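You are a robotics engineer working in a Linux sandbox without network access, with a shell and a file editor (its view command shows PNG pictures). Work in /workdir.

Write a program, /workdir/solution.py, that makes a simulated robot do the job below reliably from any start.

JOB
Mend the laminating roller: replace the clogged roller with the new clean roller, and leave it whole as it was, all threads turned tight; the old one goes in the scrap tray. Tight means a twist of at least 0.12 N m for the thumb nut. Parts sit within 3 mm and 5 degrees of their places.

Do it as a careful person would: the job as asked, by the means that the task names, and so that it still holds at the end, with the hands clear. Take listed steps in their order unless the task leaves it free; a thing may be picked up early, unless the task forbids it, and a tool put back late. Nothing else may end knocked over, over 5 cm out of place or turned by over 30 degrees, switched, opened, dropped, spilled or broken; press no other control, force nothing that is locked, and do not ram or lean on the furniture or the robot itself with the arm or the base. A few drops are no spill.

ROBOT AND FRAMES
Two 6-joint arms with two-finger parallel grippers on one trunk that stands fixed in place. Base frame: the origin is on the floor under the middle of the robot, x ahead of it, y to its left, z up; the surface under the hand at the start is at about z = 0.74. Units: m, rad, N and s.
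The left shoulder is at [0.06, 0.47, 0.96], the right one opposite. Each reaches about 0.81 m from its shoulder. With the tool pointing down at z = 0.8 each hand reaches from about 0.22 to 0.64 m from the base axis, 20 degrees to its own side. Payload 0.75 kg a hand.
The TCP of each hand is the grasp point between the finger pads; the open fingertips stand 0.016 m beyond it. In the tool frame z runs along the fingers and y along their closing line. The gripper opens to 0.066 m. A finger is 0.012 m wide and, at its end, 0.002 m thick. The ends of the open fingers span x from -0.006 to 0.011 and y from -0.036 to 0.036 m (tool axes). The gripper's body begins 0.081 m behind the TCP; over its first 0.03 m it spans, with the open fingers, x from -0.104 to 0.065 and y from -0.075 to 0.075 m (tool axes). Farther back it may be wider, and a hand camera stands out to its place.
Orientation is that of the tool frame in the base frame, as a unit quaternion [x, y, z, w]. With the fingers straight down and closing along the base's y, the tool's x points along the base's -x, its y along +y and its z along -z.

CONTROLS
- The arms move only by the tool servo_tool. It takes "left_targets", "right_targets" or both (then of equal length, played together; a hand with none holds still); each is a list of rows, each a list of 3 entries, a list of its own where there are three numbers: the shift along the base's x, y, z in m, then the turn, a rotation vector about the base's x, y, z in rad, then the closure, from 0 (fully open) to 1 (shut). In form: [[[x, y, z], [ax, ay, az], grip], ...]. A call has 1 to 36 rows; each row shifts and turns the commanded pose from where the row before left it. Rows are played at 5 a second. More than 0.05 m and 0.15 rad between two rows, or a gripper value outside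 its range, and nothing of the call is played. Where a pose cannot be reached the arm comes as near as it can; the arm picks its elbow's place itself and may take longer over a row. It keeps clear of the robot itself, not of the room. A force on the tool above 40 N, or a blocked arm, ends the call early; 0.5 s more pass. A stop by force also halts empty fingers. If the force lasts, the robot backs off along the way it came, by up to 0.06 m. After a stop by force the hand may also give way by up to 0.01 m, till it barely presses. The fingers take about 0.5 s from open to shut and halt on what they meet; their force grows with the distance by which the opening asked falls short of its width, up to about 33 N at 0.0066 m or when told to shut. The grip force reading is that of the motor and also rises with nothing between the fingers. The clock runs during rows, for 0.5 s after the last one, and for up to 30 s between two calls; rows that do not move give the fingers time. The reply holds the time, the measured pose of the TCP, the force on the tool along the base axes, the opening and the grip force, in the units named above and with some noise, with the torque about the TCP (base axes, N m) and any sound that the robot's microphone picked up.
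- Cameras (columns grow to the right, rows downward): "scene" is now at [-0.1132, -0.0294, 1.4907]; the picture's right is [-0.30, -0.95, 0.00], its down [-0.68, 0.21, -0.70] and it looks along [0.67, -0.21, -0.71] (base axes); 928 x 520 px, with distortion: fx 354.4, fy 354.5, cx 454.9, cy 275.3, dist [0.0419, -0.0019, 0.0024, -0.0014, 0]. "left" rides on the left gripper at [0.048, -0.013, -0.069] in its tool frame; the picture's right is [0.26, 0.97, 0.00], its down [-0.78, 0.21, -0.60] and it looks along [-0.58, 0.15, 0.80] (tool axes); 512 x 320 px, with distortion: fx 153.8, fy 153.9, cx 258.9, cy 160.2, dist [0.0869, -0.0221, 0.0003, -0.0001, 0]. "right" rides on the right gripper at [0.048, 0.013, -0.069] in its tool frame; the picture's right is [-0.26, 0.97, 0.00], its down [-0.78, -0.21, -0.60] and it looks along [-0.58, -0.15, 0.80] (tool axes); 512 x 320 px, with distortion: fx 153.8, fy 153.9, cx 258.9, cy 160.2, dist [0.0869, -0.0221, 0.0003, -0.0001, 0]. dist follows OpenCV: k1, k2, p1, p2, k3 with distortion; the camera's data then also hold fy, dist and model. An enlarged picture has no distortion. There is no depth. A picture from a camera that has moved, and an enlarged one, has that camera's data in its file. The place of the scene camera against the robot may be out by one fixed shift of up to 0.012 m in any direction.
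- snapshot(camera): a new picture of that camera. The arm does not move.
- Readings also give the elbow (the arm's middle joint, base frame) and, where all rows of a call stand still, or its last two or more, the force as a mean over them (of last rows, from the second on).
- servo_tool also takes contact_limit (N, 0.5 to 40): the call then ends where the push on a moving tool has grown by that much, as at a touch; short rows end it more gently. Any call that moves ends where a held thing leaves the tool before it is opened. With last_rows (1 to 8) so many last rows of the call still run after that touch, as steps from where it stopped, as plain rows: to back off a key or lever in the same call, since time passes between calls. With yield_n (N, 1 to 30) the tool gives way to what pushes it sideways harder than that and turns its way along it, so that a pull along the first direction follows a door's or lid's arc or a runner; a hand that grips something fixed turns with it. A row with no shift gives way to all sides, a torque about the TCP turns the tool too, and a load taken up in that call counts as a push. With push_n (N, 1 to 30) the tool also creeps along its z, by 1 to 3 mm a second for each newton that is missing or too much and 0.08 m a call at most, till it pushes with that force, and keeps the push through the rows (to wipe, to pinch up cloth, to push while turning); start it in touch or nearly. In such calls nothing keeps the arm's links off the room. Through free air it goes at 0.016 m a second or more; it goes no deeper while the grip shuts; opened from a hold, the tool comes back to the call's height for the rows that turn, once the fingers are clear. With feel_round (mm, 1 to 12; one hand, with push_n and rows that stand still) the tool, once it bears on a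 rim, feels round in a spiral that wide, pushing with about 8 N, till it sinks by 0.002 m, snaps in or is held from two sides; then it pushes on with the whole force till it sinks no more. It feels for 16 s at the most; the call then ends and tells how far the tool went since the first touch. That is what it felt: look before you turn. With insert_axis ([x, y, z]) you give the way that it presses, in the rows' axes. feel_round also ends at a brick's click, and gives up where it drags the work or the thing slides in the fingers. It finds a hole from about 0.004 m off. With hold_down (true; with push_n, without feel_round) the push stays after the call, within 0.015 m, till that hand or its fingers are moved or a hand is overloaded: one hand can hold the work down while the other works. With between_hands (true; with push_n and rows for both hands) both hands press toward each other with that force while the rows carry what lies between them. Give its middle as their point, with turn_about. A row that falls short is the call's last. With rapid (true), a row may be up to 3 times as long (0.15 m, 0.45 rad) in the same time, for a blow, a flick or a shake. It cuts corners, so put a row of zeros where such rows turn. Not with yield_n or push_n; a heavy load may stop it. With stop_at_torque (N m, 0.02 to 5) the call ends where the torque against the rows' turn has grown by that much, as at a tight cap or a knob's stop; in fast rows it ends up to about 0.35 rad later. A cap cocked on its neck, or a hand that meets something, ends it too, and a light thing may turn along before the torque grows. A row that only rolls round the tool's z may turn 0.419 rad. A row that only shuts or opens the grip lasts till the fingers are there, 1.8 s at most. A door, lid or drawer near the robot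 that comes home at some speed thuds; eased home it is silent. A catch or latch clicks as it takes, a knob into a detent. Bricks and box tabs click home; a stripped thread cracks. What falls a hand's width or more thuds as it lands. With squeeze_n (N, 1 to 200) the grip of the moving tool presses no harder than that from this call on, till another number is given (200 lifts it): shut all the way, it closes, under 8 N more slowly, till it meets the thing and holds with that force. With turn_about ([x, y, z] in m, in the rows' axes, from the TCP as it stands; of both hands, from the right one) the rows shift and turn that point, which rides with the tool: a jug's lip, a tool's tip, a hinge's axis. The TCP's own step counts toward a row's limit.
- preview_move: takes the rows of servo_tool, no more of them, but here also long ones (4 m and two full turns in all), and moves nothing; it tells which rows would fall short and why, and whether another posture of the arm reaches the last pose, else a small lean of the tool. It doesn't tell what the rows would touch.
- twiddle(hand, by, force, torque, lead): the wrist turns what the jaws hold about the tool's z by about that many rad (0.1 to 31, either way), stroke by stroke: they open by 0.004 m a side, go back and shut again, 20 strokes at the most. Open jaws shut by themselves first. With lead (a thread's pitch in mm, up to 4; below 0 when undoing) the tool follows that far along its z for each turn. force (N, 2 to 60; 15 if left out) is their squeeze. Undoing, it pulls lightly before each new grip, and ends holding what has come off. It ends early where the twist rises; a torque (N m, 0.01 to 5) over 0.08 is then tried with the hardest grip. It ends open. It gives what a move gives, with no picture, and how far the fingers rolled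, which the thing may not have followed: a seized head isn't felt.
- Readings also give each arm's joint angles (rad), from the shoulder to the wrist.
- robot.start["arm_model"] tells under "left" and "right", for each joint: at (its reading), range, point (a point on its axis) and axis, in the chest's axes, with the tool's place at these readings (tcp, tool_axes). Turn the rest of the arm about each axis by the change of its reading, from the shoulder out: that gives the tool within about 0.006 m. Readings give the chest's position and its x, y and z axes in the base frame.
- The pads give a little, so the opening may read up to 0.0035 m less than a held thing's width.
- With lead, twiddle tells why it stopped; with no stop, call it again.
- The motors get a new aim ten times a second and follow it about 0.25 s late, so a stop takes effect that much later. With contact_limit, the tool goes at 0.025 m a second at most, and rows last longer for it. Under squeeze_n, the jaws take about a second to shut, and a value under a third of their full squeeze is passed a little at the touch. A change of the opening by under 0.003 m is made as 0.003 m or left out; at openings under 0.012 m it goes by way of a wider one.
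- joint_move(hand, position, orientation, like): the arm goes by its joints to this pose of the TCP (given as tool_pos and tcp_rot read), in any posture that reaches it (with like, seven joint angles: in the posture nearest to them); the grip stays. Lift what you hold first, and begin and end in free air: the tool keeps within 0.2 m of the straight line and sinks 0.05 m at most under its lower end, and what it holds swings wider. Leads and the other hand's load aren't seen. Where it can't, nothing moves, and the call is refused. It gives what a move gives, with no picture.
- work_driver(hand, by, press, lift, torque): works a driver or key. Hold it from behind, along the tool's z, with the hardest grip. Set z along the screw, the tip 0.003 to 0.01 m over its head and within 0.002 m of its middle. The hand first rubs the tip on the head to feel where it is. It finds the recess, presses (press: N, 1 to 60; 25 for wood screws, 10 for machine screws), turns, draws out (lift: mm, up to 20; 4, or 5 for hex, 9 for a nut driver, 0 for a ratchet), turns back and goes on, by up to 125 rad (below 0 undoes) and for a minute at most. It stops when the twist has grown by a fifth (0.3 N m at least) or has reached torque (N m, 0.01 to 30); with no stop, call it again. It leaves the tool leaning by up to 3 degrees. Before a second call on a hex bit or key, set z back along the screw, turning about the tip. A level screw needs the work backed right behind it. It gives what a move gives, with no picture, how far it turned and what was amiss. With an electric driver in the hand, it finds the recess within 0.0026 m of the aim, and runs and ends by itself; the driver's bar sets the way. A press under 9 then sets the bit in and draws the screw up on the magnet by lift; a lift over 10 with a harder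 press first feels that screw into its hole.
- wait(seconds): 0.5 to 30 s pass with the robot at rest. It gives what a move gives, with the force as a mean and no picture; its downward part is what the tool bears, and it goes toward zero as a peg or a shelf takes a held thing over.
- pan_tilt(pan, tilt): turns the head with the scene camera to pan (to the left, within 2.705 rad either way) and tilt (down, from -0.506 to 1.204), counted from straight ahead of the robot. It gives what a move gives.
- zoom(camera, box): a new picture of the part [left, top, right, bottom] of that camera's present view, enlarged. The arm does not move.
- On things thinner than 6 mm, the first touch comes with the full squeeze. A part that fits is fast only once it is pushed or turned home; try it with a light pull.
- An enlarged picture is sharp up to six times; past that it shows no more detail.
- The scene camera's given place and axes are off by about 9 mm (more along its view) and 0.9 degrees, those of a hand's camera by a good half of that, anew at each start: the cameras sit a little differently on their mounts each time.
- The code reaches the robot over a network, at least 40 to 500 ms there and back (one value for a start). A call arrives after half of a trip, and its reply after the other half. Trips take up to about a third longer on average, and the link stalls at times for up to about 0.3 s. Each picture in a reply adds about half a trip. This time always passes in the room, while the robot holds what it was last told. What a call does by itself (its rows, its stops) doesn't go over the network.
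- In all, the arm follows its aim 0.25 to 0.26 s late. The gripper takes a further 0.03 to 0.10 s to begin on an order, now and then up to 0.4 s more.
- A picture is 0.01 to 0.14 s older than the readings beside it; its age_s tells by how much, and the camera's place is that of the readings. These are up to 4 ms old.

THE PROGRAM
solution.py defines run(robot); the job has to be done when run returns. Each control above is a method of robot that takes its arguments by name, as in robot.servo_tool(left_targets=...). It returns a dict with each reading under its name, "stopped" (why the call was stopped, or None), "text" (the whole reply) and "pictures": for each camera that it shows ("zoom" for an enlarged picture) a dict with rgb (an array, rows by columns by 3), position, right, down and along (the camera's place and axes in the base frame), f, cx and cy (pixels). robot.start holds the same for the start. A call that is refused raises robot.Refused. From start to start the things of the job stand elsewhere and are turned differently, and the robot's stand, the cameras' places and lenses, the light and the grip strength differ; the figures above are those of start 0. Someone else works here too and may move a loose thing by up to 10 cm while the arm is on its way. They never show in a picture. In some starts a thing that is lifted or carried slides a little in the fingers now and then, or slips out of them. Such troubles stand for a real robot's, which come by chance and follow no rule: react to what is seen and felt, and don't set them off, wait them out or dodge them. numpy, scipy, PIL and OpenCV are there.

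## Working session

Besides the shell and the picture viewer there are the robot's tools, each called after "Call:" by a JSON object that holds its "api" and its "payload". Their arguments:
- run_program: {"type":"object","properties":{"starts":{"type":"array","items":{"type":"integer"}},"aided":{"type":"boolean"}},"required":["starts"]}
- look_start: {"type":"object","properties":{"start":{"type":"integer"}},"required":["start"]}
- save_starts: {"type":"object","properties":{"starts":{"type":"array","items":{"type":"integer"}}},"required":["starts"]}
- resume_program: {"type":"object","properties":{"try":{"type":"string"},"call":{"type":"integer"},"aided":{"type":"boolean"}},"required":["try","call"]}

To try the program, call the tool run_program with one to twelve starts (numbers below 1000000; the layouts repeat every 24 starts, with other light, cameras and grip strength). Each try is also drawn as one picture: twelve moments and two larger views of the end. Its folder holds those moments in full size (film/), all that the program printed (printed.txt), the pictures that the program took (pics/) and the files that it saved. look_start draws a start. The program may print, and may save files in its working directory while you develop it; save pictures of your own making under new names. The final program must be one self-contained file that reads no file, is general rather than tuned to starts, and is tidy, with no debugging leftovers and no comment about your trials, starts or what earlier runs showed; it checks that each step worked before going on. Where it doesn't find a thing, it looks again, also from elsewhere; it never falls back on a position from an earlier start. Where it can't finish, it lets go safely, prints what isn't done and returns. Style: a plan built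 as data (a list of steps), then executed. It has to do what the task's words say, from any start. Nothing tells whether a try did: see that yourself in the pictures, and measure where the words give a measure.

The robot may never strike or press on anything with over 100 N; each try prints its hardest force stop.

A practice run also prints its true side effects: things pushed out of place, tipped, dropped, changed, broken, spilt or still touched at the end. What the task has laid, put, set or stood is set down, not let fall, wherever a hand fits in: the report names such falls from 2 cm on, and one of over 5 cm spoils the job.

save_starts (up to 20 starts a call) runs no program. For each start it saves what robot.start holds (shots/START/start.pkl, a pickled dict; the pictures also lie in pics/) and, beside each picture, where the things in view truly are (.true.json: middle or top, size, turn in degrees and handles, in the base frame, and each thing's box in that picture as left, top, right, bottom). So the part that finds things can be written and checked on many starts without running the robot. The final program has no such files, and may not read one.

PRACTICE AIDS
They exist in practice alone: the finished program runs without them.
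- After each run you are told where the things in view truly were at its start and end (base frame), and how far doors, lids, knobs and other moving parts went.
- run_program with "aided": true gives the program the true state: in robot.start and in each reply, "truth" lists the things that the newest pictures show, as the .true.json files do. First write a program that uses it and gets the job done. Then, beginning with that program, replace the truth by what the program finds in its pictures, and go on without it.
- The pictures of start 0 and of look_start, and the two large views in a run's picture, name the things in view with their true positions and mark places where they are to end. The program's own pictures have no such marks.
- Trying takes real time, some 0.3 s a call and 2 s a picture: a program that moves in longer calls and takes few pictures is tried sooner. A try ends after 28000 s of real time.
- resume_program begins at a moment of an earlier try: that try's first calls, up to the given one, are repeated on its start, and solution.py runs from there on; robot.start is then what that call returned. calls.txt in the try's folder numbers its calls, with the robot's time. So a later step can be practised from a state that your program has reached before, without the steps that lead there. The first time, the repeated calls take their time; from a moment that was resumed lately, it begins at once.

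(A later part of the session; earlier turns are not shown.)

```bash
cd /workdir; cat src/p3_eye.py
```

```text
# --------------------------------------------------------------- hand cameras

HAND_PICTURE, HAND_FOCAL, HAND_CENTRE = np.array([512, 320]), 153.8, np.array([258.9, 160.2])
# Corners of a finger's outline in the tool frame, with y counted from its pad.
FINGER = np.array([[13.15, 12.06, -9], [8.8, 0.21, 14.89], [-1.27, -0.13, 13.96], [-9.51, 2.16, -9]]) / 1000

REACHES = (0.0035, 0.002, 0.001, 0.0005)    # how far from an outline its edges are sought, round by round

# A part's looks: its colours, the length that has them, and the lines of its outline.
# A line is its kind, its radius, its depths under the top face and its number of points.
Looks = namedtuple("Looks", "colours length lines")
NUT_LINES = [("top", 0.012, 0, 0, 60), ("hole", 0.0037, 0, 0, 24)]
ROLLER_LINES = [("top", RADIUS, 0, 0, 60), ("side", RADIUS, 0.002, 0.073, 40), ("bottom", RADIUS, 0.075, 0, 60)]
LOOKS = {NUT: Looks(("brass",), NUT_HEAD, NUT_LINES),
         OLD: Looks(("resin",), ROLLER_LENGTH, ROLLER_LINES),
         NEW: Looks(("steel",), ROLLER_LENGTH, ROLLER_LINES)}
NUT_ON_ROLLER = Looks(("brass", "resin"), 0.09,
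                      NUT_LINES + [("side", RADIUS, 0.017, 0.088, 30), ("bottom", RADIUS, 0.09, 0, 50)])
WHOLE_NUT = Looks(("brass",), NUT_HEAD, NUT_LINES + [
    ("side", RADIUS, 0.001, 0.007, 8), ("bottom", 0.012, NUT_HEAD, 0, 60), ("side", 0.006, 0.009, 0.013, 6),
    ("bottom", 0.006, NUT_HEIGHT, 0, 40), ("bore", 0.0037, NUT_HEIGHT, 0, 30)])
# The nut rests upright, on head and boss, on its rim or upside down: its axis' slant, and a bonus for that fit.
# Upside down it shows all the edges of an upright nut, so the fit that explains more edges is favoured.
NUT_RESTS = [(0, 0), (np.pi / 4, 0), (np.pi / 2, 0), (np.pi, 0.1)]


def outline(lines, part, eye):
    """Points and tangents of a turned part's outline, and which of them show from the eye."""
    rise = (eye - part.top) @ part.axis
    toward = eye - part.top - rise * part.axis
    distance, u = norm(toward), unit(toward)
    v = np.cross(part.axis, u)
    points, tangents, visible = [], [], []
    for kind, radius, depth, end, count in lines:
        limb = np.arccos(min(radius / distance, 0.99))
        t = (np.arange(count)[:, None] + 0.5) / count
        if kind == "side":
            for sign in (1, -1):
                rim = radius * (np.cos(limb) * u + sign * np.sin(limb) * v)
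                points.append(part.top + rim - (depth + (end - depth) * t) * part.axis)
                tangents.append(np.tile(-sign * part.axis, (count, 1)))
                visible.append(np.full(count, distance > radius))
            continue
        angle = 2 * np.pi * t - np.pi
        points.append(below_top(part, depth) + radius * (np.cos(angle) * u + np.sin(angle) * v))
        tangents.append(np.cos(angle) * v - np.sin(angle) * u)
        near, above = np.abs(angle[:, 0]) < 0.97 * limb, (rise + depth) / distance
        visible.append({"top": near | (above > 0.1), "bottom": near | (above < -0.1),
                        "hole": np.full(count, above > 0.3), "bore": np.full(count, above < -0.3)}[kind])
    points, tangents, visible = np.vstack(points), np.vstack(tangents), np.concatenate(visible)
    if lines is WHOLE_NUT.lines and rise > -NUT_HEAD:       # the head may hide the boss
        under = np.maximum((part.top - points) @ part.axis - NUT_HEAD, 0)[:, None]
        crossings = points + (eye - points) * under / (under + NUT_HEAD + rise)
        visible &= (under[:, 0] < 1e-6) | (norm(crossings - below_top(part, NUT_HEAD), axis=1) > RADIUS)
    return points, tangents, visible


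def robust_fit(misses, weights, x, spread, scale):
    """Minimise misses(x), damping those beyond scale, with x drawn toward zero by its spread."""
    for _ in range(4):
        r = misses(x)
        slope = np.stack([(misses(x + step) - r) / 1e-6 for step in 1e-6 * np.eye(len(x))], 1)
        w = weights / (1 + (r / scale) ** 2)
        prior = 4 / np.asarray(spread) ** 2
        x = x - np.linalg.solve(slope.T @ (slope * w[:, None]) + np.diag(prior), slope.T @ (r * w) + prior * x)
    return x


def fit_outline(views, lines, guess, reaches, lean):
    """Draw a part's outline onto the edges in the views; give the part and the share of edges that agree."""
    u, v = across(guess.axis)
    middle = 0.5 * max(line[2] for line in lines)

    def part(x):
        axis = unit(guess.axis + x[3] * u + x[4] * v)
        return Part(below_top(guess, middle) + x[:3] + middle * axis, axis)

    def misses(x):
        points = outline(lines, part(x), views[0].place)[0]
        return np.concatenate([((edge - view.project(points)) * normal).sum(1)
                               for view, (edge, normal) in zip(views, found)])

    x = np.zeros(5)
    for reach in reaches:
        points, tangents, visible = outline(lines, part(x), views[0].place)
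        found, weights, shown = [], [], []
        for view in views:
            width = max(2, round(reach * view.scale(below_top(guess, middle))))
            view.soften(max(1.0, width / 4), vivid=3)
            pixels, normals = view.normals(points, tangents)
            offsets, strengths = view.edges(pixels, normals, width)
            pick = np.arange(len(pixels)), np.argmax(np.minimum(strengths, 0.12) / (1 + 2 * (offsets / width) ** 2), 1)
            found.append((pixels + offsets[pick][:, None] * normals, normals))
            shown.append(visible & view.shows(pixels))
            weights.append(shown[-1] * np.clip(strengths[pick] / 0.05, 0, 1) * (strengths[pick] > 0.012))
        weights = np.concatenate(weights)
        x = robust_fit(misses, weights, x, [0.02] * 3 + [lean] * 2, max(width / 4, 0.8))
    agree = (np.abs(misses(x)) < max(1.5, 0.6 * width)) & (weights > 0.4)
    return part(x), agree.sum() / max(np.concatenate(shown).sum(), 20)


def silhouette(looks, part):
    solid = cylinder(part, looks.length)
    return np.vstack([solid, cylinder(part, NUT_HEIGHT, 0.004)]) if looks is WHOLE_NUT else solid


def best_fit(view, looks, guess, doubt, lean, swings):
    """Seek a part by its colour, then by its outline; give the merit of the best fit, and the fit or None."""
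    colours, length, lines = looks
    evidence, middle = view.evidence(*colours, unsure=("tray", "other")), below_top(guess, length / 2)
    starts = []
    for nearer, swing in product(span(doubt / 2, max(doubt / 6, 0.002)), swings):
        centre, axis = middle + nearer * unit(view.place - middle), turn(swing) @ guess.axis
        solid = silhouette(looks, Part(centre + axis * length / 2, axis))
        score, shift = view.match(evidence, solid, int(doubt * view.scale(centre)))
        centre = view.place + view.ray(view.project(centre) + shift) * norm(centre - view.place)
        starts.append((score, Part(centre + axis * length / 2, axis)))
    starts.sort(key=lambda start: -start[0])
    merit, part = 0.72, None
    for count, start in enumerate([guess] + [start for _, start in starts[:30:3]]):
        if count > 3 and merit > 1:
            break
        for reaches in (REACHES, REACHES[2:]):
            fit, agree = fit_outline([view], lines, start, reaches, lean)
            colour = view.match(evidence, silhouette(looks, fit), 1)[0]
            if colour > 0 and agree + 0.4 * colour > merit and norm(fit.top - guess.top) < 2 * doubt + 0.02:
                merit, part = agree + 0.4 * colour, fit
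    return merit, part


def finger_outline(side, width):
    corners = (FINGER + [0, width / 2, 0]) * [1, side, 1]
    points, tangents = [], []
    for a, b, count in zip(corners, corners[1:], (20, 12, 20)):
        points.append(a + (b - a) * (np.arange(count)[:, None] + 0.5) / count)
        tangents.append(np.tile(-side * unit(b - a), (count, 1)))
    return np.vstack(points), np.vstack(tangents)


class Eye:
    """The camera on one hand.  It measures parts in that hand's tool frame."""

    def __init__(self, link, hand):
        self.link, self.hand = link, hand
        s = 1 if hand == "right" else -1
        self.place = np.array([0.0479, s * 0.0127, -0.0696])
        self.axes = Rotation.from_matrix([[-s * 0.2559, 0.9667, 0], [-0.7758, -s * 0.2053, -0.5967],
                                          [-0.5768, -s * 0.1527, 0.8025]]).as_matrix()
        self.bench = None
        self.trust = 0.0        # the share of the fingers' outlines that the mount accounts for

    def width(self):
        return self.link.state[self.hand + "_gripper_width"]

    def view(self, points, margin=0.0, most=6):
        """An enlarged picture that takes in these points with a margin around them."""
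        d = (np.atleast_2d(points) - self.place) @ self.axes.T
        depth = np.maximum(d[:, 2:], 0.02)
        flat = np.vstack([(d[:, :2] + step * margin) / depth for step in grid([-1, 1], [-1, 1])])
        r2 = np.minimum((flat ** 2).sum(1, keepdims=True), 3.5)
        pixels = np.clip(HAND_CENTRE + HAND_FOCAL * flat * (1 + 0.0869 * r2 - 0.0221 * r2 ** 2), 0, HAND_PICTURE)
        return View(self.link.zoom(self.hand, pixels, HAND_PICTURE, most), self.place, self.axes, self.bench)

    def without_fingers(self, view):
        stretched = FINGER[[1, 1, 2, 2]] + 2.4 * (FINGER - FINGER[[1, 1, 2, 2]])
        for side in (-1, 1):
            solid = np.vstack([stretched, stretched + [0, 0.06, 0]]) + [0, self.width() / 2, 0]
            view.hide(solid * [1, side, 1], view.f / 120)
        return view

    def calibrate(self):
        """Find how the camera sits on its mount, from the outlines of the open fingers."""
        if self.bench is None:
            self.bench = bench_colour(self.link("snapshot", camera=self.hand)["pictures"][self.hand]["rgb"])
        width = self.width()
        views = [self.view([0.003, side * width / 2, 0.004], most=4) for side in (-1, 1)]
        outlines = [finger_outline(side, width) for side in (-1, 1)]
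        shifts, places = grid(span(70, 2.0), span(70, 2.0)), grid(*[span(0.014, 0.0005)] * 3)
        scores = -20 * (places ** 2).sum(1)
        for view, (points, tangents) in zip(views, outlines):
            pixels, normals = view.normals(points, tangents)
            tried = pixels[None] + shifts[:, None]
            step = view.sample(view.image, tried + 3 * normals) - view.sample(view.image, tried - 3 * normals)
            table = np.clip(step.mean(2), -0.08, 0.08).mean(1).reshape(71, 71)
            cells = (view.project(points[26] - places) - view.project(points[26]) + 70) / 2
            scores += map_coordinates(table, cells.T, order=1)

        def mount(x):
            for view in views:
                view.place, view.axes = self.place + x[:3], self.axes @ turn(x[3:])

        def misses(x):
            mount(x)
            return np.concatenate([((edge - view.project(points)) * normal).sum(1)
                                   for view, (points, _), (edge, normal) in zip(views, outlines, found)])

        x = np.r_[places[np.argmax(scores)], 0, 0, 0]
        for reach in (7, 4, 3):
            mount(x)
            found, weights = [], []
            for view, line in zip(views, outlines):
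                pixels, normals = view.normals(*line)
                offsets, strengths = view.edges(pixels, normals, reach, keep=1)
                found.append((pixels + offsets * normals, normals))
                weights.append((strengths[:, 0] > 0.012) & view.shows(pixels))
            weights = np.concatenate(weights)
            x = robust_fit(misses, weights, x, [1] * 3 + [0.006] * 3, 0.7)
        agree = np.mean((np.abs(misses(x)) < 1) & weights)
        if agree > max(self.trust, 0.7):
            self.place, self.axes, self.trust = views[0].place, views[0].axes, agree

    def measure(self, looks, guess, doubt, lean=0.1, swings=((0, 0, 0),), fine=False):
        """The part near the guess, or None.  It may be off by doubt, lean by lean and be turned by the swings."""
        view = self.without_fingers(self.view(cylinder(guess, looks.length), doubt + 0.004, most=4))
        _, part = best_fit(view, looks, guess, doubt, lean, swings)
        if part and fine:
            ends = [self.without_fingers(self.view(cylinder(Part(below_top(part, depth), part.axis), 0.012), 0.003))
                    for depth in (0, looks.length - 0.012)]
            part, _ = fit_outline(ends + [view], looks.lines, part, REACHES[2:], lean)
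        return part

    def nut_at_rest(self, middle, up, doubt):
        """The nut near this place in whichever way it rests on the bench, or None."""
        view = self.without_fingers(self.view(middle, doubt + 0.016, most=4))
        found = []
        for tilt, bonus in NUT_RESTS:
            axis = np.cos(tilt) * up + np.sin(tilt) * across(up)[0]
            yaws = np.arange(24) * np.pi / 12 if 0 < tilt < np.pi else [0]
            merit, fit = best_fit(view, WHOLE_NUT, Part(middle + axis * NUT_HEAD / 2, axis), doubt, 0.1, np.outer(yaws, up))
            if fit and abs(np.arccos(fit.axis @ up) - tilt) < 0.25:
                axis = np.cos(tilt) * up + np.sin(tilt) * unit(fit.axis - (fit.axis @ up) * up)
                found.append((merit + bonus, Part(below_top(fit, NUT_HEAD / 2) + axis * NUT_HEAD / 2, axis)))
        return max(found, key=lambda fit: fit[0], default=(0, None))[1]
```

```bash
cd /workdir; cat src/p4_arm.py src/p5_room.py
```

```text
# ------------------------------------------------------------------- the arms

PLAY = np.array([0.006, 0.014, 0.003, 0.002, 0.002, 0.004])     # what friction costs each joint, in rad
WRIST_JOINTS = [2, 3, 4, 5]                                     # these have little play
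POSE_WEIGHTS = np.r_[[1 / 0.0002] * 3, [1 / 0.01] * 3]
OPEN, AJAR, SHUT = 0.28, 0.45, 1.0


class Link:
    """The robot's controls, with its newest readings."""

    def __init__(self, robot):
        self.robot, self.state = robot, robot.start

    def __call__(self, control, **arguments):
        try:
            reply = getattr(self.robot, control)(**arguments)
        except self.robot.Refused as refusal:
            raise Trouble(f"{control} was refused: {refusal}") from None
        if "left_tool_pos" in reply:
            self.state = reply
        return reply

    def zoom(self, camera, pixels, size, most):
        """An enlarged picture that takes in these pixels."""
        half = size * np.clip(np.max(np.ptp(pixels, axis=0) / size), 1 / most, 1) / 2
        middle = np.clip((pixels.min(0) + pixels.max(0)) / 2, half, size - half)
        box = np.round(np.r_[middle - half, middle + half]).astype(int).tolist()
        return self("zoom", camera=camera, box=box)["pictures"]["zoom"]


class Arm:
    """One arm.  Its poses are the motors' readings, set upright by the lean that its camera has seen."""

    def __init__(self, link, hand):
        self.link, self.hand, self.eye = link, hand, Eye(link, hand)
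        self.rest = SHOULDER[hand] + [0.27, 0, 0.16]
        self.parked = False
        self.aim = self.read()          # the pose last commanded
        self.closure = 0.0
        self.sag = np.zeros(6)          # the joints' readings less their commands
        self.lean = np.zeros(3)         # from the read to the true tool axes, seen along the arm
        self.offset = np.zeros(3)       # where this hand reads a place, less where the room has it
        self.load = self.hold = None    # the name of what it carries, and how that lies in the tool frame

    def reading(self, name):
        return self.link.state[f"{self.hand}_{name}"]

    def read(self):
        return np.array(self.reading("tool_pos")), Rotation.from_quat(self.reading("tcp_rot")).as_matrix()

    def joints(self):
        return inverse(self.hand, *self.read())

    def bearing(self, pos):
        out = pos - SHOULDER[self.hand]
        return np.arctan2(out[1], out[0])

    def upright(self, pos):
        return turn(turn_z(self.bearing(pos)) @ self.lean)

    def pose(self):
        pos, rot = self.read()
        return pos, self.upright(pos) @ rot

    def as_read(self, pos, rot):
        return pos, within_reach(self.hand, pos, self.upright(pos).T @ rot)

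    def plumb(self, axis):
        """Learn the lean from an axis in the tool frame that is truly vertical."""
        pos, rot = self.read()
        self.lean = turn_z(-self.bearing(pos)) @ turn_vector(turn_between(rot @ axis, Z))

    def park(self):
        """Go to the rest pose by the joints, which also makes the commanded pose known again."""
        pos, rot = self.read()
        rot = tool(0) if rot[2, 2] > -0.9 else rot
        ways = [(self.rest, tool(0))]
        if pos[2] < 1.06 and norm(level(pos - self.rest)) > 0.05:
            ways.insert(0, (at_height(pos, 1.08), within_reach(self.hand, at_height(pos, 1.08), rot)))
        for pos, rot in ways:
            reply = self.link("joint_move", hand=self.hand, position=pos.tolist(),
                              orientation=Rotation.from_matrix(rot).as_quat().tolist())
            if reply["stopped"]:
                self.aim = self.read()
                raise Trouble(reply["stopped"])
            self.aim = pos, rot
        self.sag = self.joints() - inverse(self.hand, *self.aim)
        self.parked = True

    def play(self, poses, **options):
        """Command these poses one after another."""
        self.parked = False
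        for first in range(0, len(poses), 36):
            rows, aim = [], self.aim
            for pos, rot in poses[first:first + 36]:
                rows.append([(pos - aim[0]).tolist(), turn_vector(rot @ aim[1].T).tolist(), self.closure])
                aim = pos, rot
            reply = self.link("servo_tool", **{self.hand + "_targets": rows}, **options)
            self.aim = self.read() if reply["stopped"] else aim
            if self.load and self.reading("gripper_width") < 0.012:
                raise Trouble(f"the {self.load} slipped out of the fingers")
            if reply["stopped"]:
                raise Trouble(reply["stopped"])

    def play_joints(self, path):
        poses, last = [], inverse(self.hand, *self.aim)
        for q in path:
            (p0, r0), (p1, r1) = forward(self.hand, last), forward(self.hand, q)
            count = int(max(norm(p1 - p0) / 0.04, norm(turn_vector(r1 @ r0.T)) / 0.125)) + 1
            poses += [forward(self.hand, last + (q - last) * (i + 1) / count) for i in range(count)]
            last = q
        self.play(poses)

    def follow(self, poses, learn=True):
        """Follow poses given as read, leading each joint by its play, and end with the joints relaxed."""
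        path = np.array([inverse(self.hand, *self.aim)] + [inverse(self.hand, *pose) - self.sag for pose in poses])
        lead = np.clip(np.diff(path, axis=0) / 0.0005, -1, 1) * PLAY
        self.play_joints([*(path[1:] + lead), path[-1] + lead[-1], path[-1] + lead[-1], path[-1]])
        if learn:
            self.sag = self.joints() - path[-1]

    def line(self, start, end, step=0.02):
        """Poses on the straight line between two poses given as read, eased at both ends."""
        (p0, r0), (p1, r1) = start, end
        q0, q1 = inverse(self.hand, p0, r0), inverse(self.hand, p1, r1)
        swing = turn_vector(r1 @ r0.T)
        by_joints = norm(swing) > 0.3 or abs(q1[5] - q0[5]) > 1.5
        count = int(max(norm(p1 - p0) / step, norm(swing) / 0.085, np.abs(q1 - q0).max() / 0.085)) + 2
        poses = []
        for t in np.arange(1, count + 1) / count:
            t -= 0.4 * np.sin(2 * np.pi * t) / (2 * np.pi)
            pos = p0 + (p1 - p0) * t
            rot = forward(self.hand, q0 + (q1 - q0) * t)[1] if by_joints else turn(swing * t) @ r0
            poses.append((pos, within_reach(self.hand, pos, rot)))
        return poses

    def expected(self):
        return forward(self.hand, inverse(self.hand, *self.aim) + self.sag)

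    def move(self, pos, rot, step=0.02, learn=True):
        self.follow(self.line(self.expected(), self.as_read(pos, rot), step), learn)

    def joint_step(self, error, joints):
        slope = jacobian(self.hand, self.joints())
        step = np.zeros(6)
        step[joints] = np.linalg.lstsq(slope[:, joints] * POSE_WEIGHTS[:, None], error * POSE_WEIGHTS, rcond=None)[0]
        return step, norm((slope @ step - error)[3:])

    def settle(self, pos, rot, within=0.001):
        """Creep up on a pose, by the elbow and wrist alone where they can do it."""
        pos, rot = self.as_read(pos, rot)
        wiggle = np.r_[0, 0, 0, 0, 0, 0.05]
        for _ in range(12):
            now, axes = self.read()
            error = np.r_[pos - now, turn_vector(rot @ axes.T)]
            if norm(error[:2]) < within and abs(error[2]) < 0.0015 and norm(error[3:]) < 0.02:
                break
            for more in ([], [0], [1], [0, 1]):
                step, slant = self.joint_step(error, more + WRIST_JOINTS)
                if slant < 0.015:
                    break
            q = inverse(self.hand, *self.aim) + step * (0.8 if norm(error[:3]) > 0.003 else 0.55)
            kick = q + 0.75 * np.clip(step / 0.001, -1, 1) * PLAY
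            self.play_joints([kick + wiggle, kick - wiggle] + [kick] * bool(more) + [q])
        self.sag = self.joints() - inverse(self.hand, *self.aim)

    def nudge(self, shift):
        """A short shift by the elbow and wrist alone."""
        step = self.joint_step(np.r_[shift, 0, 0, 0], WRIST_JOINTS)[0]
        q = inverse(self.hand, *self.aim)
        self.play_joints([q + step / 2, q + step])

    def push(self, shift):
        """Shift the command, whether or not the hand can follow."""
        pos, rot = self.aim
        self.play([(pos + shift * t, rot) for t in (0.33, 0.66, 1, 1, 1)])

    def roll(self, angle, advance=0.0):
        """Turn about the tool's z, going forward along it by advance."""
        pos, rot = self.aim
        count = int(abs(angle) / 0.4) + 1
        self.play([(pos + rot[:, 2] * advance * t, rot @ turn_z(angle * t)) for t in np.arange(1, count + 1) / count])

    def jaws(self, closure):
        if closure < SHUT:
            self.load = None
        self.closure = closure
        self.play([self.aim] * 4)

    def gripping(self):
        return self.closure == SHUT and 0.018 < self.reading("gripper_width") < 0.029


# ------------------------------------------------------------------ the bench

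Box = namedtuple("Box", "middle yaw size")      # stands on the bench; size is length, width, height
STAND = np.array([0.070, 0.060, 0.012])
LEAFLET_LEAN = 0.36                             # how far the leaflet recedes for each metre of height
LEAFLET_TOP = 1.01
CELLS = grid(np.arange(0.15, 0.8, 0.01), span(0.55, 0.01), [TABLE])


def standing(place, length, floor=TABLE):
    return Part(at_height(place, floor + length), Z)


def lying(middle, yaw, length, floor=TABLE):
    return Part(at_height(middle, floor + RADIUS) + heading(yaw) * length / 2, heading(yaw))


def resting_nut(place, axis):
    sin, cos = norm(axis[:2]), axis[2]
    height = max(radius * sin + depth * cos for radius, depth in ((RADIUS, 0), (RADIUS, NUT_HEAD), (0.006, NUT_HEIGHT)))
    return Part(at_height(place + axis * NUT_HEIGHT / 2, TABLE + height), axis)


class Room:
    """Where things are on the bench, as the scene camera shows them."""

    def __init__(self):
        self.axle = self.handle = self.leaflet = self.tray = self.stand = None
        self.parts = {}                                 # name -> Part, for those not in a hand
        self.mounted = set()                            # those that are on the axle
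        self.green = np.zeros(len(CELLS), bool)         # cells last seen as bare bench
        self.bench = np.empty((0, 1, 2), np.float32)    # the bench's outline
        self.shunned = []                               # places where setting down has failed
        self.view = None

    def search(self, evidence, shape, width, yaws=(0,), allowed=lambda place: True):
        """The best score, place and yaw of the solid shape(place, yaw) in the evidence."""
        view = self.view
        level_z = shape(np.zeros(3), 0).mean(0)[2]
        pixels = int(width * view.scale(view.on_level(np.array(view.hidden.shape[::-1]) / 2, level_z)))
        blobs = cv2.blur(evidence, (pixels, pixels)) - 0.5 * cv2.blur(evidence, (3 * pixels, 3 * pixels))
        best, tried = (-1.0, None, 0.0), 0
        for _ in range(40):
            _, peak, _, seed = cv2.minMaxLoc(blobs)
            if peak < 0 or tried == 6:
                break
            cv2.circle(blobs, seed, pixels, -2, -1)
            place = view.on_level(np.array(seed), level_z)
            if not allowed(place):
                continue
            tried += 1
            step = np.pi / len(yaws)
            options = yaws
            for reach in (int(0.04 * view.scale(place)), 8, 4):
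                (score, shift), yaw = max(((view.match(evidence, shape(place, a), reach), a) for a in options),
                                          key=lambda found: found[0][0])
                place = view.on_level(view.project(place) + shift, level_z)
                step /= 3
                options = yaw + span(2 * step, step) if len(yaws) > 1 else yaws
            if score > best[0] and allowed(place):
                best = (score, place, yaw)
        return best

    def find_frame(self):
        """Find the axle by the clogged roller and its nut, and the way the handle runs from it."""
        view = self.view
        brass = view.evidence("brass")

        def has_nut(place):
            return view.match(brass, cylinder(standing(place, NUT_TOP - TABLE), 0.01), 25)[0] > 0.4

        score, place, _ = self.search(view.evidence("resin", "brass"),
                                      lambda p, _: cylinder(standing(p, NUT_TOP - TABLE), NUT_TOP - SEAT), 0.024)
        if score < 0.5 or not has_nut(place):
            raise Trouble("the laminating roller is not in view")
        self.axle = at_height(place, 0)
        red = view.evidence("red")
        self.handle = max(span(np.pi, 0.03), key=lambda a: view.match(
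            red, cylinder(Part(self.axle + 0.19 * heading(a) + 0.802 * Z, heading(a)), 0.115), 2)[0])
        self.mount(NUT)
        self.mount(OLD)

    def find_leaflet(self):
        """Find the foot line of the leaflet, which stands behind the work."""
        view = self.view
        paper = view.evidence("paper")
        lines = grid(self.axle[0] + np.arange(0.06, 0.35, 0.003), span(0.4, 0.02))
        normals = np.array([heading(a) for a in lines[:, 1]])
        feet = np.c_[lines[:, 0], np.full(len(lines), self.axle[1]), np.full(len(lines), TABLE)]
        points = feet[:, None] + span(0.15, 0.005)[None, :, None] * np.cross(Z, normals)[:, None]
        scores = sum(view.sample(paper, view.project(points + d * normals[:, None])).mean(1) * np.sign(d)
                     for d in (-0.03, -0.015, -0.004, 0.004, 0.015, 0.03)) / 6
        best = np.argmax(scores)
        if scores[best] > 0.35:
            self.leaflet = (feet[best], normals[best])

    def find_bench(self):
        view = self.view
        pixels = view.project(CELLS)
        bare = view.sample(cv2.erode(view.evidence("bench"), np.ones((5, 5))), pixels) > 0
        self.green = np.where(view.shows(pixels), bare, self.green)
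        corners = CELLS[self.green][:, None, :2].astype(np.float32)
        self.bench = cv2.convexHull(np.vstack([self.bench, corners]))

    def left_edge(self):
        return self.bench[..., 1].max()

    def on_bench(self, place):
        if self.leaflet and (place - self.leaflet[0]) @ self.leaflet[1] > 0:
            return False
        return cv2.pointPolygonTest(self.bench, (float(place[0]), float(place[1])), True) > -0.01

    def in_tray(self, place):
        return self.tray is not None and all(
            np.abs(turn_z(-self.tray.yaw) @ (place - self.tray.middle))[:2] < TRAY[:2] / 2 - 0.005)

    def find_box(self, colour, size, width):
        score, place, yaw = self.search(self.view.evidence(colour), lambda p, a: block(p, a, size), width,
                                        np.arange(12) * np.pi / 12, self.on_bench)
        return Box(at_height(place, TABLE), yaw, size) if score > 0.4 else None

    def shows_bore(self, part):
        """How plainly a dark hole shows in the middle of the part's top, from 0 to 1."""
        centres = part.top + grid(span(0.004, 0.001), span(0.003, 0.001), [0])
        ring = np.array([np.zeros(3)] + [0.007 * heading(a) for a in np.arange(8) * np.pi / 4])
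        shades = self.view.sample(self.view.image, self.view.project(centres[:, None] + ring)).mean(2)
        return np.clip((np.percentile(shades[:, 1:], 25, axis=1) - shades[:, 0]).max() / 0.1, 0, 1)

    def find_part(self, name):
        """A loose part, standing or lying, or None."""
        colour, length = KINDS[name]
        evidence = self.view.evidence(colour)
        score, place, _ = self.search(evidence, lambda p, _: cylinder(standing(p, length), length), 0.02,
                                      allowed=self.on_bench)
        up = standing(place, length) if score > 0.4 else None
        if name == NUT:
            return up and resting_nut(place, self.parts[NUT].axis if NUT in self.parts else Z)
        flat, middle, yaw = self.search(evidence, lambda p, a: cylinder(lying(p, a, length), length), 0.02,
                                        np.arange(12) * np.pi / 12, self.on_bench)
        if up and score + 0.2 * self.shows_bore(up) > flat + 0.1:
            return up
        return lying(middle, yaw, length) if flat > 0.4 else up

    def on_axle(self, name):
        """Whether the picture shows this part on the axle."""
        colour, length = KINDS[name]
        seat = self.seat(name)
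        return self.view.match(self.view.evidence(colour), cylinder(seat, length),
                               int(0.008 * self.view.scale(seat.top)))[0] > 0.5

    def seat(self, name):
        return Part(self.axle + NUT_TOP * Z, Z) if name == NUT else standing(self.axle, ROLLER_LENGTH, SEAT)

    def mount(self, name):
        self.mounted.add(name)
        self.parts[name] = self.seat(name)

    def forget(self, name):
        self.mounted.discard(name)
        self.parts.pop(name, None)

    def shift(self, by):
        self.axle = self.axle + by
        self.bench = self.bench + by[:2].astype(np.float32)
        self.parts = {name: moved(part, by) for name, part in self.parts.items()}
        self.leaflet = self.leaflet and (self.leaflet[0] + by, self.leaflet[1])
        self.tray, self.stand = (box and box._replace(middle=box.middle + by) for box in (self.tray, self.stand))

    def update(self, view, held=None):
        """Take in a new picture.  What it does not show keeps its last place; the names seen are returned."""
        self.view = view
        if self.axle is None:
            self.find_frame()
        self.find_bench()
        self.find_leaflet()
        for name in self.mounted:
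            view.hide(cylinder(self.parts[name], KINDS[name].length), 2)
        self.tray = self.find_box("tray", TRAY, 0.09) or self.tray
        self.stand = self.find_box("resin", STAND, 0.05) or self.stand
        if self.stand:
            view.hide(block(*self.stand), 2)
        seen = set(self.mounted)
        for name in set(KINDS) - self.mounted - {held}:
            part = self.find_part(name)
            if part:
                self.parts[name] = part
                seen.add(name)
        return seen
```

```bash
cd /workdir; cat src/p6_planner.py src/debug.py
```

```text
# ------------------------------------------------------------------- planning

def lattice(x, y, z):
    """Points all over the faces of a box given in millimetres."""
    axes = [np.linspace(a, b, int((b - a) / 16) + 2) for a, b in (x, y, z)]
    points = grid(*axes)
    return points[np.any((points == points.min(0)) | (points == points.max(0)), 1)] / 1000


def finger_points():
    sections = [(15, -1, 9, 2), (3, -5, 11, 7), (-10, -9, 15, 13), (-25, -14, 20, 17), (-42, -20, 25, 22),
                (-60, -25, 31, 22)]
    return np.array([[x, side * (24 + y), z] for z, back, front, thick in sections
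                     for x, y, side in product((back, front), (0, thick), (-1, 1))]) / 1000


FINGER_POINTS = finger_points()
BODY_POINTS = np.vstack([lattice((-33, 33), (-76, 76), (-108, -78)), lattice((44, 67), (-24, 24), (-98, -74)),
                         lattice((-112, -60), (-22, 22), (-143, -102)), lattice((-35, 35), (-35, 35), (-235, -108))])
HAND_POINTS = np.vstack([FINGER_POINTS, BODY_POINTS])
# Wire, handle and vice as boxes, in mm from the axle: along the handle, across it, and their height.
FRAME = [(0, 46, -3, 3, 21), (41, 76, -3, 3, 67), (75, 190, -12, 12, 75), (108, 162, -28, 30, 80),
         (110, 162, -50, 0, 66), (92, 176, -62, 50, 16), (120, 150, -85, 0, 42), (95, 185, -82, -70, 40)]
DECK = Box(np.zeros(3), 0, (0.34, 1.3, 0.095))      # the robot's own, which carries its arms
TRANSIT = 0.93      # the TCP's least height between two places of work

Stance = namedtuple("Stance", "score pos rot part")


def slanted(angle):
    """The direction in the tool frame that is up when the fingers are swung forward by this angle."""
    return np.array([-np.sin(angle), 0, -np.cos(angle)])


def slant(hold):
    return np.arccos(-hold.axis[2])


def hold_at(axis, depth, x, z):
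    """A part with this axis in the tool frame, gripped at this depth under its top by this place on the pads."""
    return Part(np.array([x, 0, z]) + depth * axis, axis)


STANDING_HOLDS = [hold_at(slanted(a), 0.030, 0.002, 0.002) for a in (0.6, 0.45, 0.75, 0.9)]
CRAMPED_HOLDS = [hold_at(slanted(a), 0.016, 0.002, 0.008) for a in (0.1, 0.35, 0.6, 0.85, 1.05)]
LYING_HOLDS = [hold_at(slanted(a), 0.018, 0.002, 0.008) for a in (1.05, 1.2, 0.9)]
LYING_HOLDS += [hold_at(slanted(a), depth, 0.002, 0.011) for a in (1.2, 1.4, 1.6, 1.8) for depth in (0.015, 0.037, 0.06)]
TURNING_HOLD = hold_at(-Z, 0.004, 0.001, 0.008)         # the nut near the wrist's axis
NUT_HOLDS = [hold_at(slanted(a), 0.004, 0.0028, 0.008)
             for a in (0, 0.3, -0.3, 0.55, -0.55, 0.72, -0.72, 0.88, -0.88, 1.2, -1.2, 1.57, -1.57)]
UPTURNED_HOLDS = [hold_at(-slanted(a), 0.0007, 0.004 + 0.005 * np.sign(a), 0.015) for a in (0.9, 0.8, -0.7, -0.78)]
UPTURNED_HOLDS += [hold_at(-slanted(a), 0.002, 0.004 + 0.008 * a, 0.015) for a in (0, 0.3, -0.3, 0.55, -0.55)]


def holds_for(name, part):
    if name == NUT:
        return UPTURNED_HOLDS if part.axis[2] < -0.8 else NUT_HOLDS
    return STANDING_HOLDS + CRAMPED_HOLDS if is_standing(part) else LYING_HOLDS


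def alike(hold, other, angle):
    return hold.axis @ other.axis > np.cos(angle) and norm(hold.top - other.top) < 0.004 + 0.04 * angle


def is_standing(part):
    return part.axis[2] > 0.8


def frame(axis, side):
    side = unit(side - (side @ axis) * axis)
    return np.c_[axis, side, np.cross(axis, side)]


def pose_for(hold, part, side):
    """The tool pose in which the held part lies on this one, with the jaws closing along side."""
    rot = frame(part.axis, side) @ frame(hold.axis, Y).T
    return part.top - rot @ hold.top, rot


def way_out(rot):
    """From a grip to the place where the hand waits and looks."""
    return 0.035 * Z - rot[:, 2] * (0.015 + 0.045 * min(norm(rot[:2, 2]), 0.56))


class Space:
    """The solid things on the bench, for keeping the hand clear of them."""

    def __init__(self, room, without=(), at_axle=False):
        boxes = [DECK]
        for start, end, right, left, top in FRAME if at_axle else FRAME + [(-13, 13, -13, 13, 120)]:
            middle = room.axle + turn_z(room.handle) @ [start + end, right + left, 0] / 2000
            boxes.append(Box(middle, room.handle, np.array([end - start, left - right, top]) / 1000))
        if room.tray:
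            middle, yaw, size = room.tray
            for wall in ([1, 0, 0], [-1, 0, 0], [0, 1, 0], [0, -1, 0]):
                boxes.append(Box(middle + turn_z(yaw) @ (wall * size / 2), yaw, np.where(wall, 0.004, size)))
        if room.stand:
            boxes += [room.stand, Box(room.stand.middle, 0, (0.008, 0.008, 0.031))]
        for name, part in room.parts.items():
            if name not in without and name not in room.mounted:
                length = KINDS[name].length
                size = (0.025, 0.025, length + 0.004) if is_standing(part) else (max(length, 0.025), 0.025, 0.028)
                boxes.append(Box(below_top(part, length / 2), np.arctan2(part.axis[1], part.axis[0]), size))
        # Whatever stands beyond the bench's left edge is taken to be as tall as a tool chest.
        boxes.append(Box(np.array([room.axle[0] + 0.35, room.left_edge() + 0.34, 0]), 0, (1.0, 0.6, 0.23)))
        self.middles = np.array([box.middle[:2] for box in boxes])
        self.turns = np.array([turn_z(box.yaw)[:2, :2] for box in boxes])
        self.sizes = np.array([box.size for box in boxes])
        self.leaflet = room.leaflet

    def distances(self, points):
        local = np.abs((points[None, :, :2] - self.middles[:, None]) @ self.turns) - self.sizes[:, None, :2] / 2
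        over = points[None, :, 2] - TABLE - self.sizes[:, 2:]
        nearest = np.sqrt((np.maximum(local, 0) ** 2).sum(2) + np.maximum(over, 0) ** 2).min(0)
        if self.leaflet:
            ahead = (self.leaflet[0] - points) @ self.leaflet[1] + LEAFLET_LEAN * (points[:, 2] - TABLE)
            nearest = np.minimum(nearest, np.maximum(ahead, points[:, 2] - LEAFLET_TOP))
        return nearest

    def clearance(self, pos, rot):
        points = pos + HAND_POINTS @ rot.T
        heights = points[:, 2] - TABLE
        heights[:len(FINGER_POINTS)] *= 6       # fingertips have to come close to the bench
        return min(self.distances(points).min(), heights.min())

    def rate(self, hand, pos, rot, lift=0.0):
        """How good a pose is for gripping or setting down, or None where it will not do."""
        waiting = pos + way_out(rot)
        stretch = max(norm(wrist(hand, p, rot)) for p in (pos, pos + lift * Z))
        q = inverse(hand, pos, rot)
        if stretch > WRIST_REACH - 0.006 or abs(q[3]) > 1.7 or not 0.35 < q[4] < 1.95 or abs(q[5]) > 2.7:
            return None
        room = min(self.clearance(p, rot) for p in (pos, waiting, at_height(waiting, TRANSIT)))
        if room < 0.003:
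            return None
        return (2 * min(room / 0.025, 1) - 0.6 * q[3] ** 2 - 0.1 * q[5] ** 2
                - 25 * max(stretch - 0.57, 0) - 2 * max(0.6 - q[4], 0))

    def stance(self, hand, hold, parts, lift=0.0):
        """The best tool pose that puts the held part on one of these, or None."""
        found = []
        for rank, part in enumerate(parts):
            if abs(part.axis[2]) > 0.8:
                sides = [heading(a) for a in np.arange(32) * np.pi / 16]
            else:
                flat = unit(np.cross(Z, part.axis))
                sides = [turn(part.axis * a) @ flat * sign for a in (0, 0.15, -0.15, 0.28, -0.28) for sign in (1, -1)]
            for side in sides:
                pos, rot = pose_for(hold, part, side)
                score = self.rate(hand, pos, rot, lift) if rot[2, 2] < 0 else None
                if score is not None:
                    found.append(Stance(score - 0.03 * rank - 3 * abs(side[2]), pos, rot, part))
        return max(found, key=lambda stance: stance.score, default=None)


def ends_of(name, part):
    """The ways in which a part can be taken: a lying roller has two ends that may become its top."""
    if name == NUT or is_standing(part):
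        return [part]
    return [part, Part(below_top(part, ROLLER_LENGTH), -part.axis)]


def free_spots(room, name, side):
    """Places where a part can stand on bare bench, those in front of the axle first."""
    green = room.green.reshape(len(np.unique(CELLS[:, 0])), -1).astype(np.uint8)
    spots = CELLS.reshape(*green.shape, 3)[::2, ::2][cv2.erode(green, np.ones((7, 7)))[::2, ::2] > 0]
    spots = spots[Space(room, without=[name]).distances(spots) > 0.045]
    for place in room.shunned:
        spots = spots[norm(level(spots - place), axis=1) > 0.04]
    order = np.argsort(norm(level(spots - room.axle) - [-0.1, 0.03 * side, 0], axis=1))
    return [standing(spot, KINDS[name].length) for spot in spots[order[:60]]]


def tray_spots(room, upright):
    """Places in the tray for a roller, standing or lying, the middle first."""
    middle, yaw, _ = room.tray
    steps = [(0, 0), (0.02, 0), (-0.02, 0), (0, 0.012), (0, -0.012)]
    if upright:
        return [standing(middle + turn_z(yaw) @ [x, y, 0], ROLLER_LENGTH, TRAY_FLOOR) for x, y in steps]
    return [lying(middle, yaw + a, ROLLER_LENGTH, TRAY_FLOOR) for a in (0, np.pi, 0.4, -0.4, np.pi + 0.4, np.pi - 0.4)]




# ======================================================================= DEBUG
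import pickle as _pk, time as _time, traceback as _tb, sys as _sys
np.set_printoptions(precision=1, suppress=True, linewidth=200)
_S = dict(calls=0, fits=0, log=None, job=None)
def _log(*a):
    if _S['log'] is None: _S['log'] = open('log.txt', 'w')
    print(*a, file=_S['log'], flush=True)
def _say(*a):
    print(*a); _log('##', *a)
_call = Link.__call__
def _c(self, control, **k):
    r = _call(self, control, **k); _S['calls'] += 1
    h = 'left' if 'left_targets' in k else 'right' if 'right_targets' in k else k.get('hand')
    if h:
        f = [x.name for x in _tb.extract_stack()[:-1] if x.name not in ('play', 'play_joints', 'follow', '_w', '<lambda>')][-2:]
        _log(_S['calls'], '%.0f' % r['clock'], h[0], '/'.join(f), np.array(r[h+'_tool_pos'])*1000, 'F', r[h+'_ft_force'], 'Mz', r[h+'_moment'][2], 'w', r[h+'_gripper_width'], r['stopped'] or '',
             [l for l in r['text'].split('\n') if any(w in l for w in ('sound', 'heard', 'crack', 'thud', 'click'))] or '')
    return r
Link.__call__ = _c
_meas = Eye.measure; _view = Eye.view; _fit = fit_outline
def _v(self, *a, **k):
    v = _view(self, *a, **k); _S.setdefault('views', []).append(v); return v
Eye.view = _v
def fit_outline(*a):
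    r = _fit(*a); _S.setdefault('agree', {})[r[0].top.tobytes()] = r[1]; return r
def _m(self, looks, guess, doubt, **k):
    _S['views'] = []; _S['agree'] = {}; r = _meas(self, looks, guess, doubt, **k); _S['fits'] += 1; n = _S['fits']
    _pk.dump(dict(pics=[dict(rgb=v.rgb, f=v.f, cx=v.centre[0], cy=v.centre[1]) for v in _S['views']], place=self.place, axes=self.axes, bench=self.bench, hand=self.hand,
                  width=self.width(), colours=looks.colours, whole=looks is WHOLE_NUT, guess=tuple(guess), doubt=doubt, k=k, r=r and tuple(r)), open(f'fit{n:03d}.pkl', 'wb'))
    _log('  fit', n, looks.colours, 'off', r and (r.top-guess.top)*1000, 'top', r and r.top*1000, 'axis', r and r.axis*57.3, 'foot', r and below_top(r, .075 if looks.length > .01 else .014)*1000, 'agree %.2f' % (_S['agree'].get(r.top.tobytes(), 0) if r else 0))
    return r
Eye.measure = _m
_rest = Eye.nut_at_rest; _bf = best_fit
def best_fit(*a):
    r = _bf(*a); _S.setdefault('merits', []).append('%.2f' % r[0]); return r
def _r(self, middle, up, doubt):
    _S['views'] = []; _S['merits'] = []; r = _rest(self, middle, up, doubt); _S['fits'] += 1; n = _S['fits']
    _pk.dump(dict(pics=[dict(rgb=v.rgb, f=v.f, cx=v.centre[0], cy=v.centre[1]) for v in _S['views']], place=self.place, axes=self.axes, bench=self.bench, hand=self.hand,
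                  width=self.width(), colours=('brass',), whole=True, middle=middle, up=up, doubt=doubt, r=r and tuple(r)), open(f'fit{n:03d}.pkl', 'wb'))
    _log('  rest', n, _S['merits'], r and ((below_top(r, .004)-middle)*1000, 'tilt %.0f' % (57.3*np.arccos(np.clip(r.axis@up, -1, 1)))))
    return r
Eye.nut_at_rest = _r
_cal = Eye.calibrate
def _k(self):
    _cal(self); _log('  calib', self.hand, '%.2f' % self.trust, self.place*1000)
Eye.calibrate = _k
_upd = Room.update
def _u(self, view, held=None):
    _S['looks'] = _S.get('looks', 0)+1
    _pk.dump(dict(rgb=view.rgb, f=view.f, cx=view.centre[0], cy=view.centre[1], place=view.place, axes=view.axes, bench=view.bench, hidden=view.hidden.copy()), open(f"look{_S['looks']:02d}.pkl", 'wb'))
    r = _upd(self, view, held)
    _log('  look', _S['looks'], 'axle', self.axle[:2]*1000, 'tray', self.tray and self.tray.middle[:2]*1000, 'stand', self.stand and self.stand.middle[:2]*1000,
         {n[:5]+('' if n in r else '?'): (below_top(p, KINDS[n].length/2)*1000).round().tolist() for n, p in self.parts.items() if n not in self.mounted})
    return r
Room.update = _u
def _wrap(name, show):
    f = getattr(Job, name)
    def _w(self, *a, **k):
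        _log('>', name); r = f(self, *a, **k); m = show(self, a, r)
        if m: _log('  <', name, *m)
        return r
    setattr(Job, name, _w)
_wrap('sight', lambda s, a, r: r and (r.top*1000, 'lean', a[0].lean*57.3))
_wrap('feel_down', lambda s, a, r: ('aim', a[1]*1000, 'touch', None if r is None else (r-a[1])*1000, 'end', (a[0].pose()[0]-a[1])*1000))
_wrap('lower', lambda s, a, r: ('above %.1f' % (r*1000),))
_wrap('grip', lambda s, a, r: (a[0].hand, a[1], 'tilt %.2f' % np.arctan2(-a[2].axis[0], -a[2].axis[2]), 'axis', a[3].part.axis*57.3, 'ok' if r else 'REPLAN', 'score %.2f' % a[3].score, 'q', a[0].joints()*57.3, 'offset', a[0].offset*1000))
_fd = Job.feel_down
def _f(self, *a): _S['hops'] = _S.get('hops', 0)+1; return _fd(self, *a)
Job.feel_down = _f
_feed = Job.feed
def _fe(self, arm, tip, *a):
    _S['hops'] = 0; _feed(self, arm, tip, *a)
    _say('  fed', arm.load, 'hops', _S['hops'], 'foot-tip', (below_top(moved(arm.hold, *arm.pose()), KINDS[arm.load].length)-tip)*1000)
Job.feed = _fe
def attempt(action, job):
    try:
        action(job); return True
    except Trouble as t:
        _say('TROUBLE in', action.__name__, 'call', _S['calls'], ':', t); return False
    except Exception:
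        _say('EXCEPTION', _tb.format_exc()[-900:]); return False
def run(robot):
    t0 = _time.time(); first = 0
    if RESUME:
        d = _pk.load(open('/workdir/runs/%s/step%d.pkl' % RESUME[:2], 'rb')); first = RESUME[1]
        job = _thaw(d['job']); job.link.robot = robot; _S['calls'] = d['calls']
        if len(RESUME) > 2:
            job.link.state = robot.start
            for a in job.arms: a.load = None; a.closure = OPEN; a.park()
            job.room.forget(RESUME[2])
    else: job = Job(robot)
    for index, (title, action) in list(enumerate(PLAN))[first:]:
        job.link.robot = None; _pk.dump(dict(job=_freeze(job), calls=_S['calls']), open(f'step{index}.pkl', 'wb')); job.link.robot = robot
        _log('#### step', index, title, 'call', _S['calls'])
        if index == STOP: return
        try: ok = carry_out(action, job)
        except Exception: _say(_tb.format_exc()); return
        if not ok:
            carry_out(Job.give_up, job); _say('NOT DONE', title); return
    _say('DONE', 'calls', _S['calls'], 'sim %.0f' % job.link.state['clock'], 'real %.0f' % (_time.time()-t0))
import io as _io
class _P(_pk.Pickler):
    def persistent_id(self, o):
        return o.__name__ if isinstance(o, type) and globals().get(o.__name__) is o and o.__module__ == Job.__module__ else None
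class _U(_pk.Unpickler):
    def persistent_load(self, n): return globals()[n]
def _freeze(o):
    b = _io.BytesIO(); _P(b).dump(o); return b.getvalue()
def _thaw(b): return _U(_io.BytesIO(b)).load()
```

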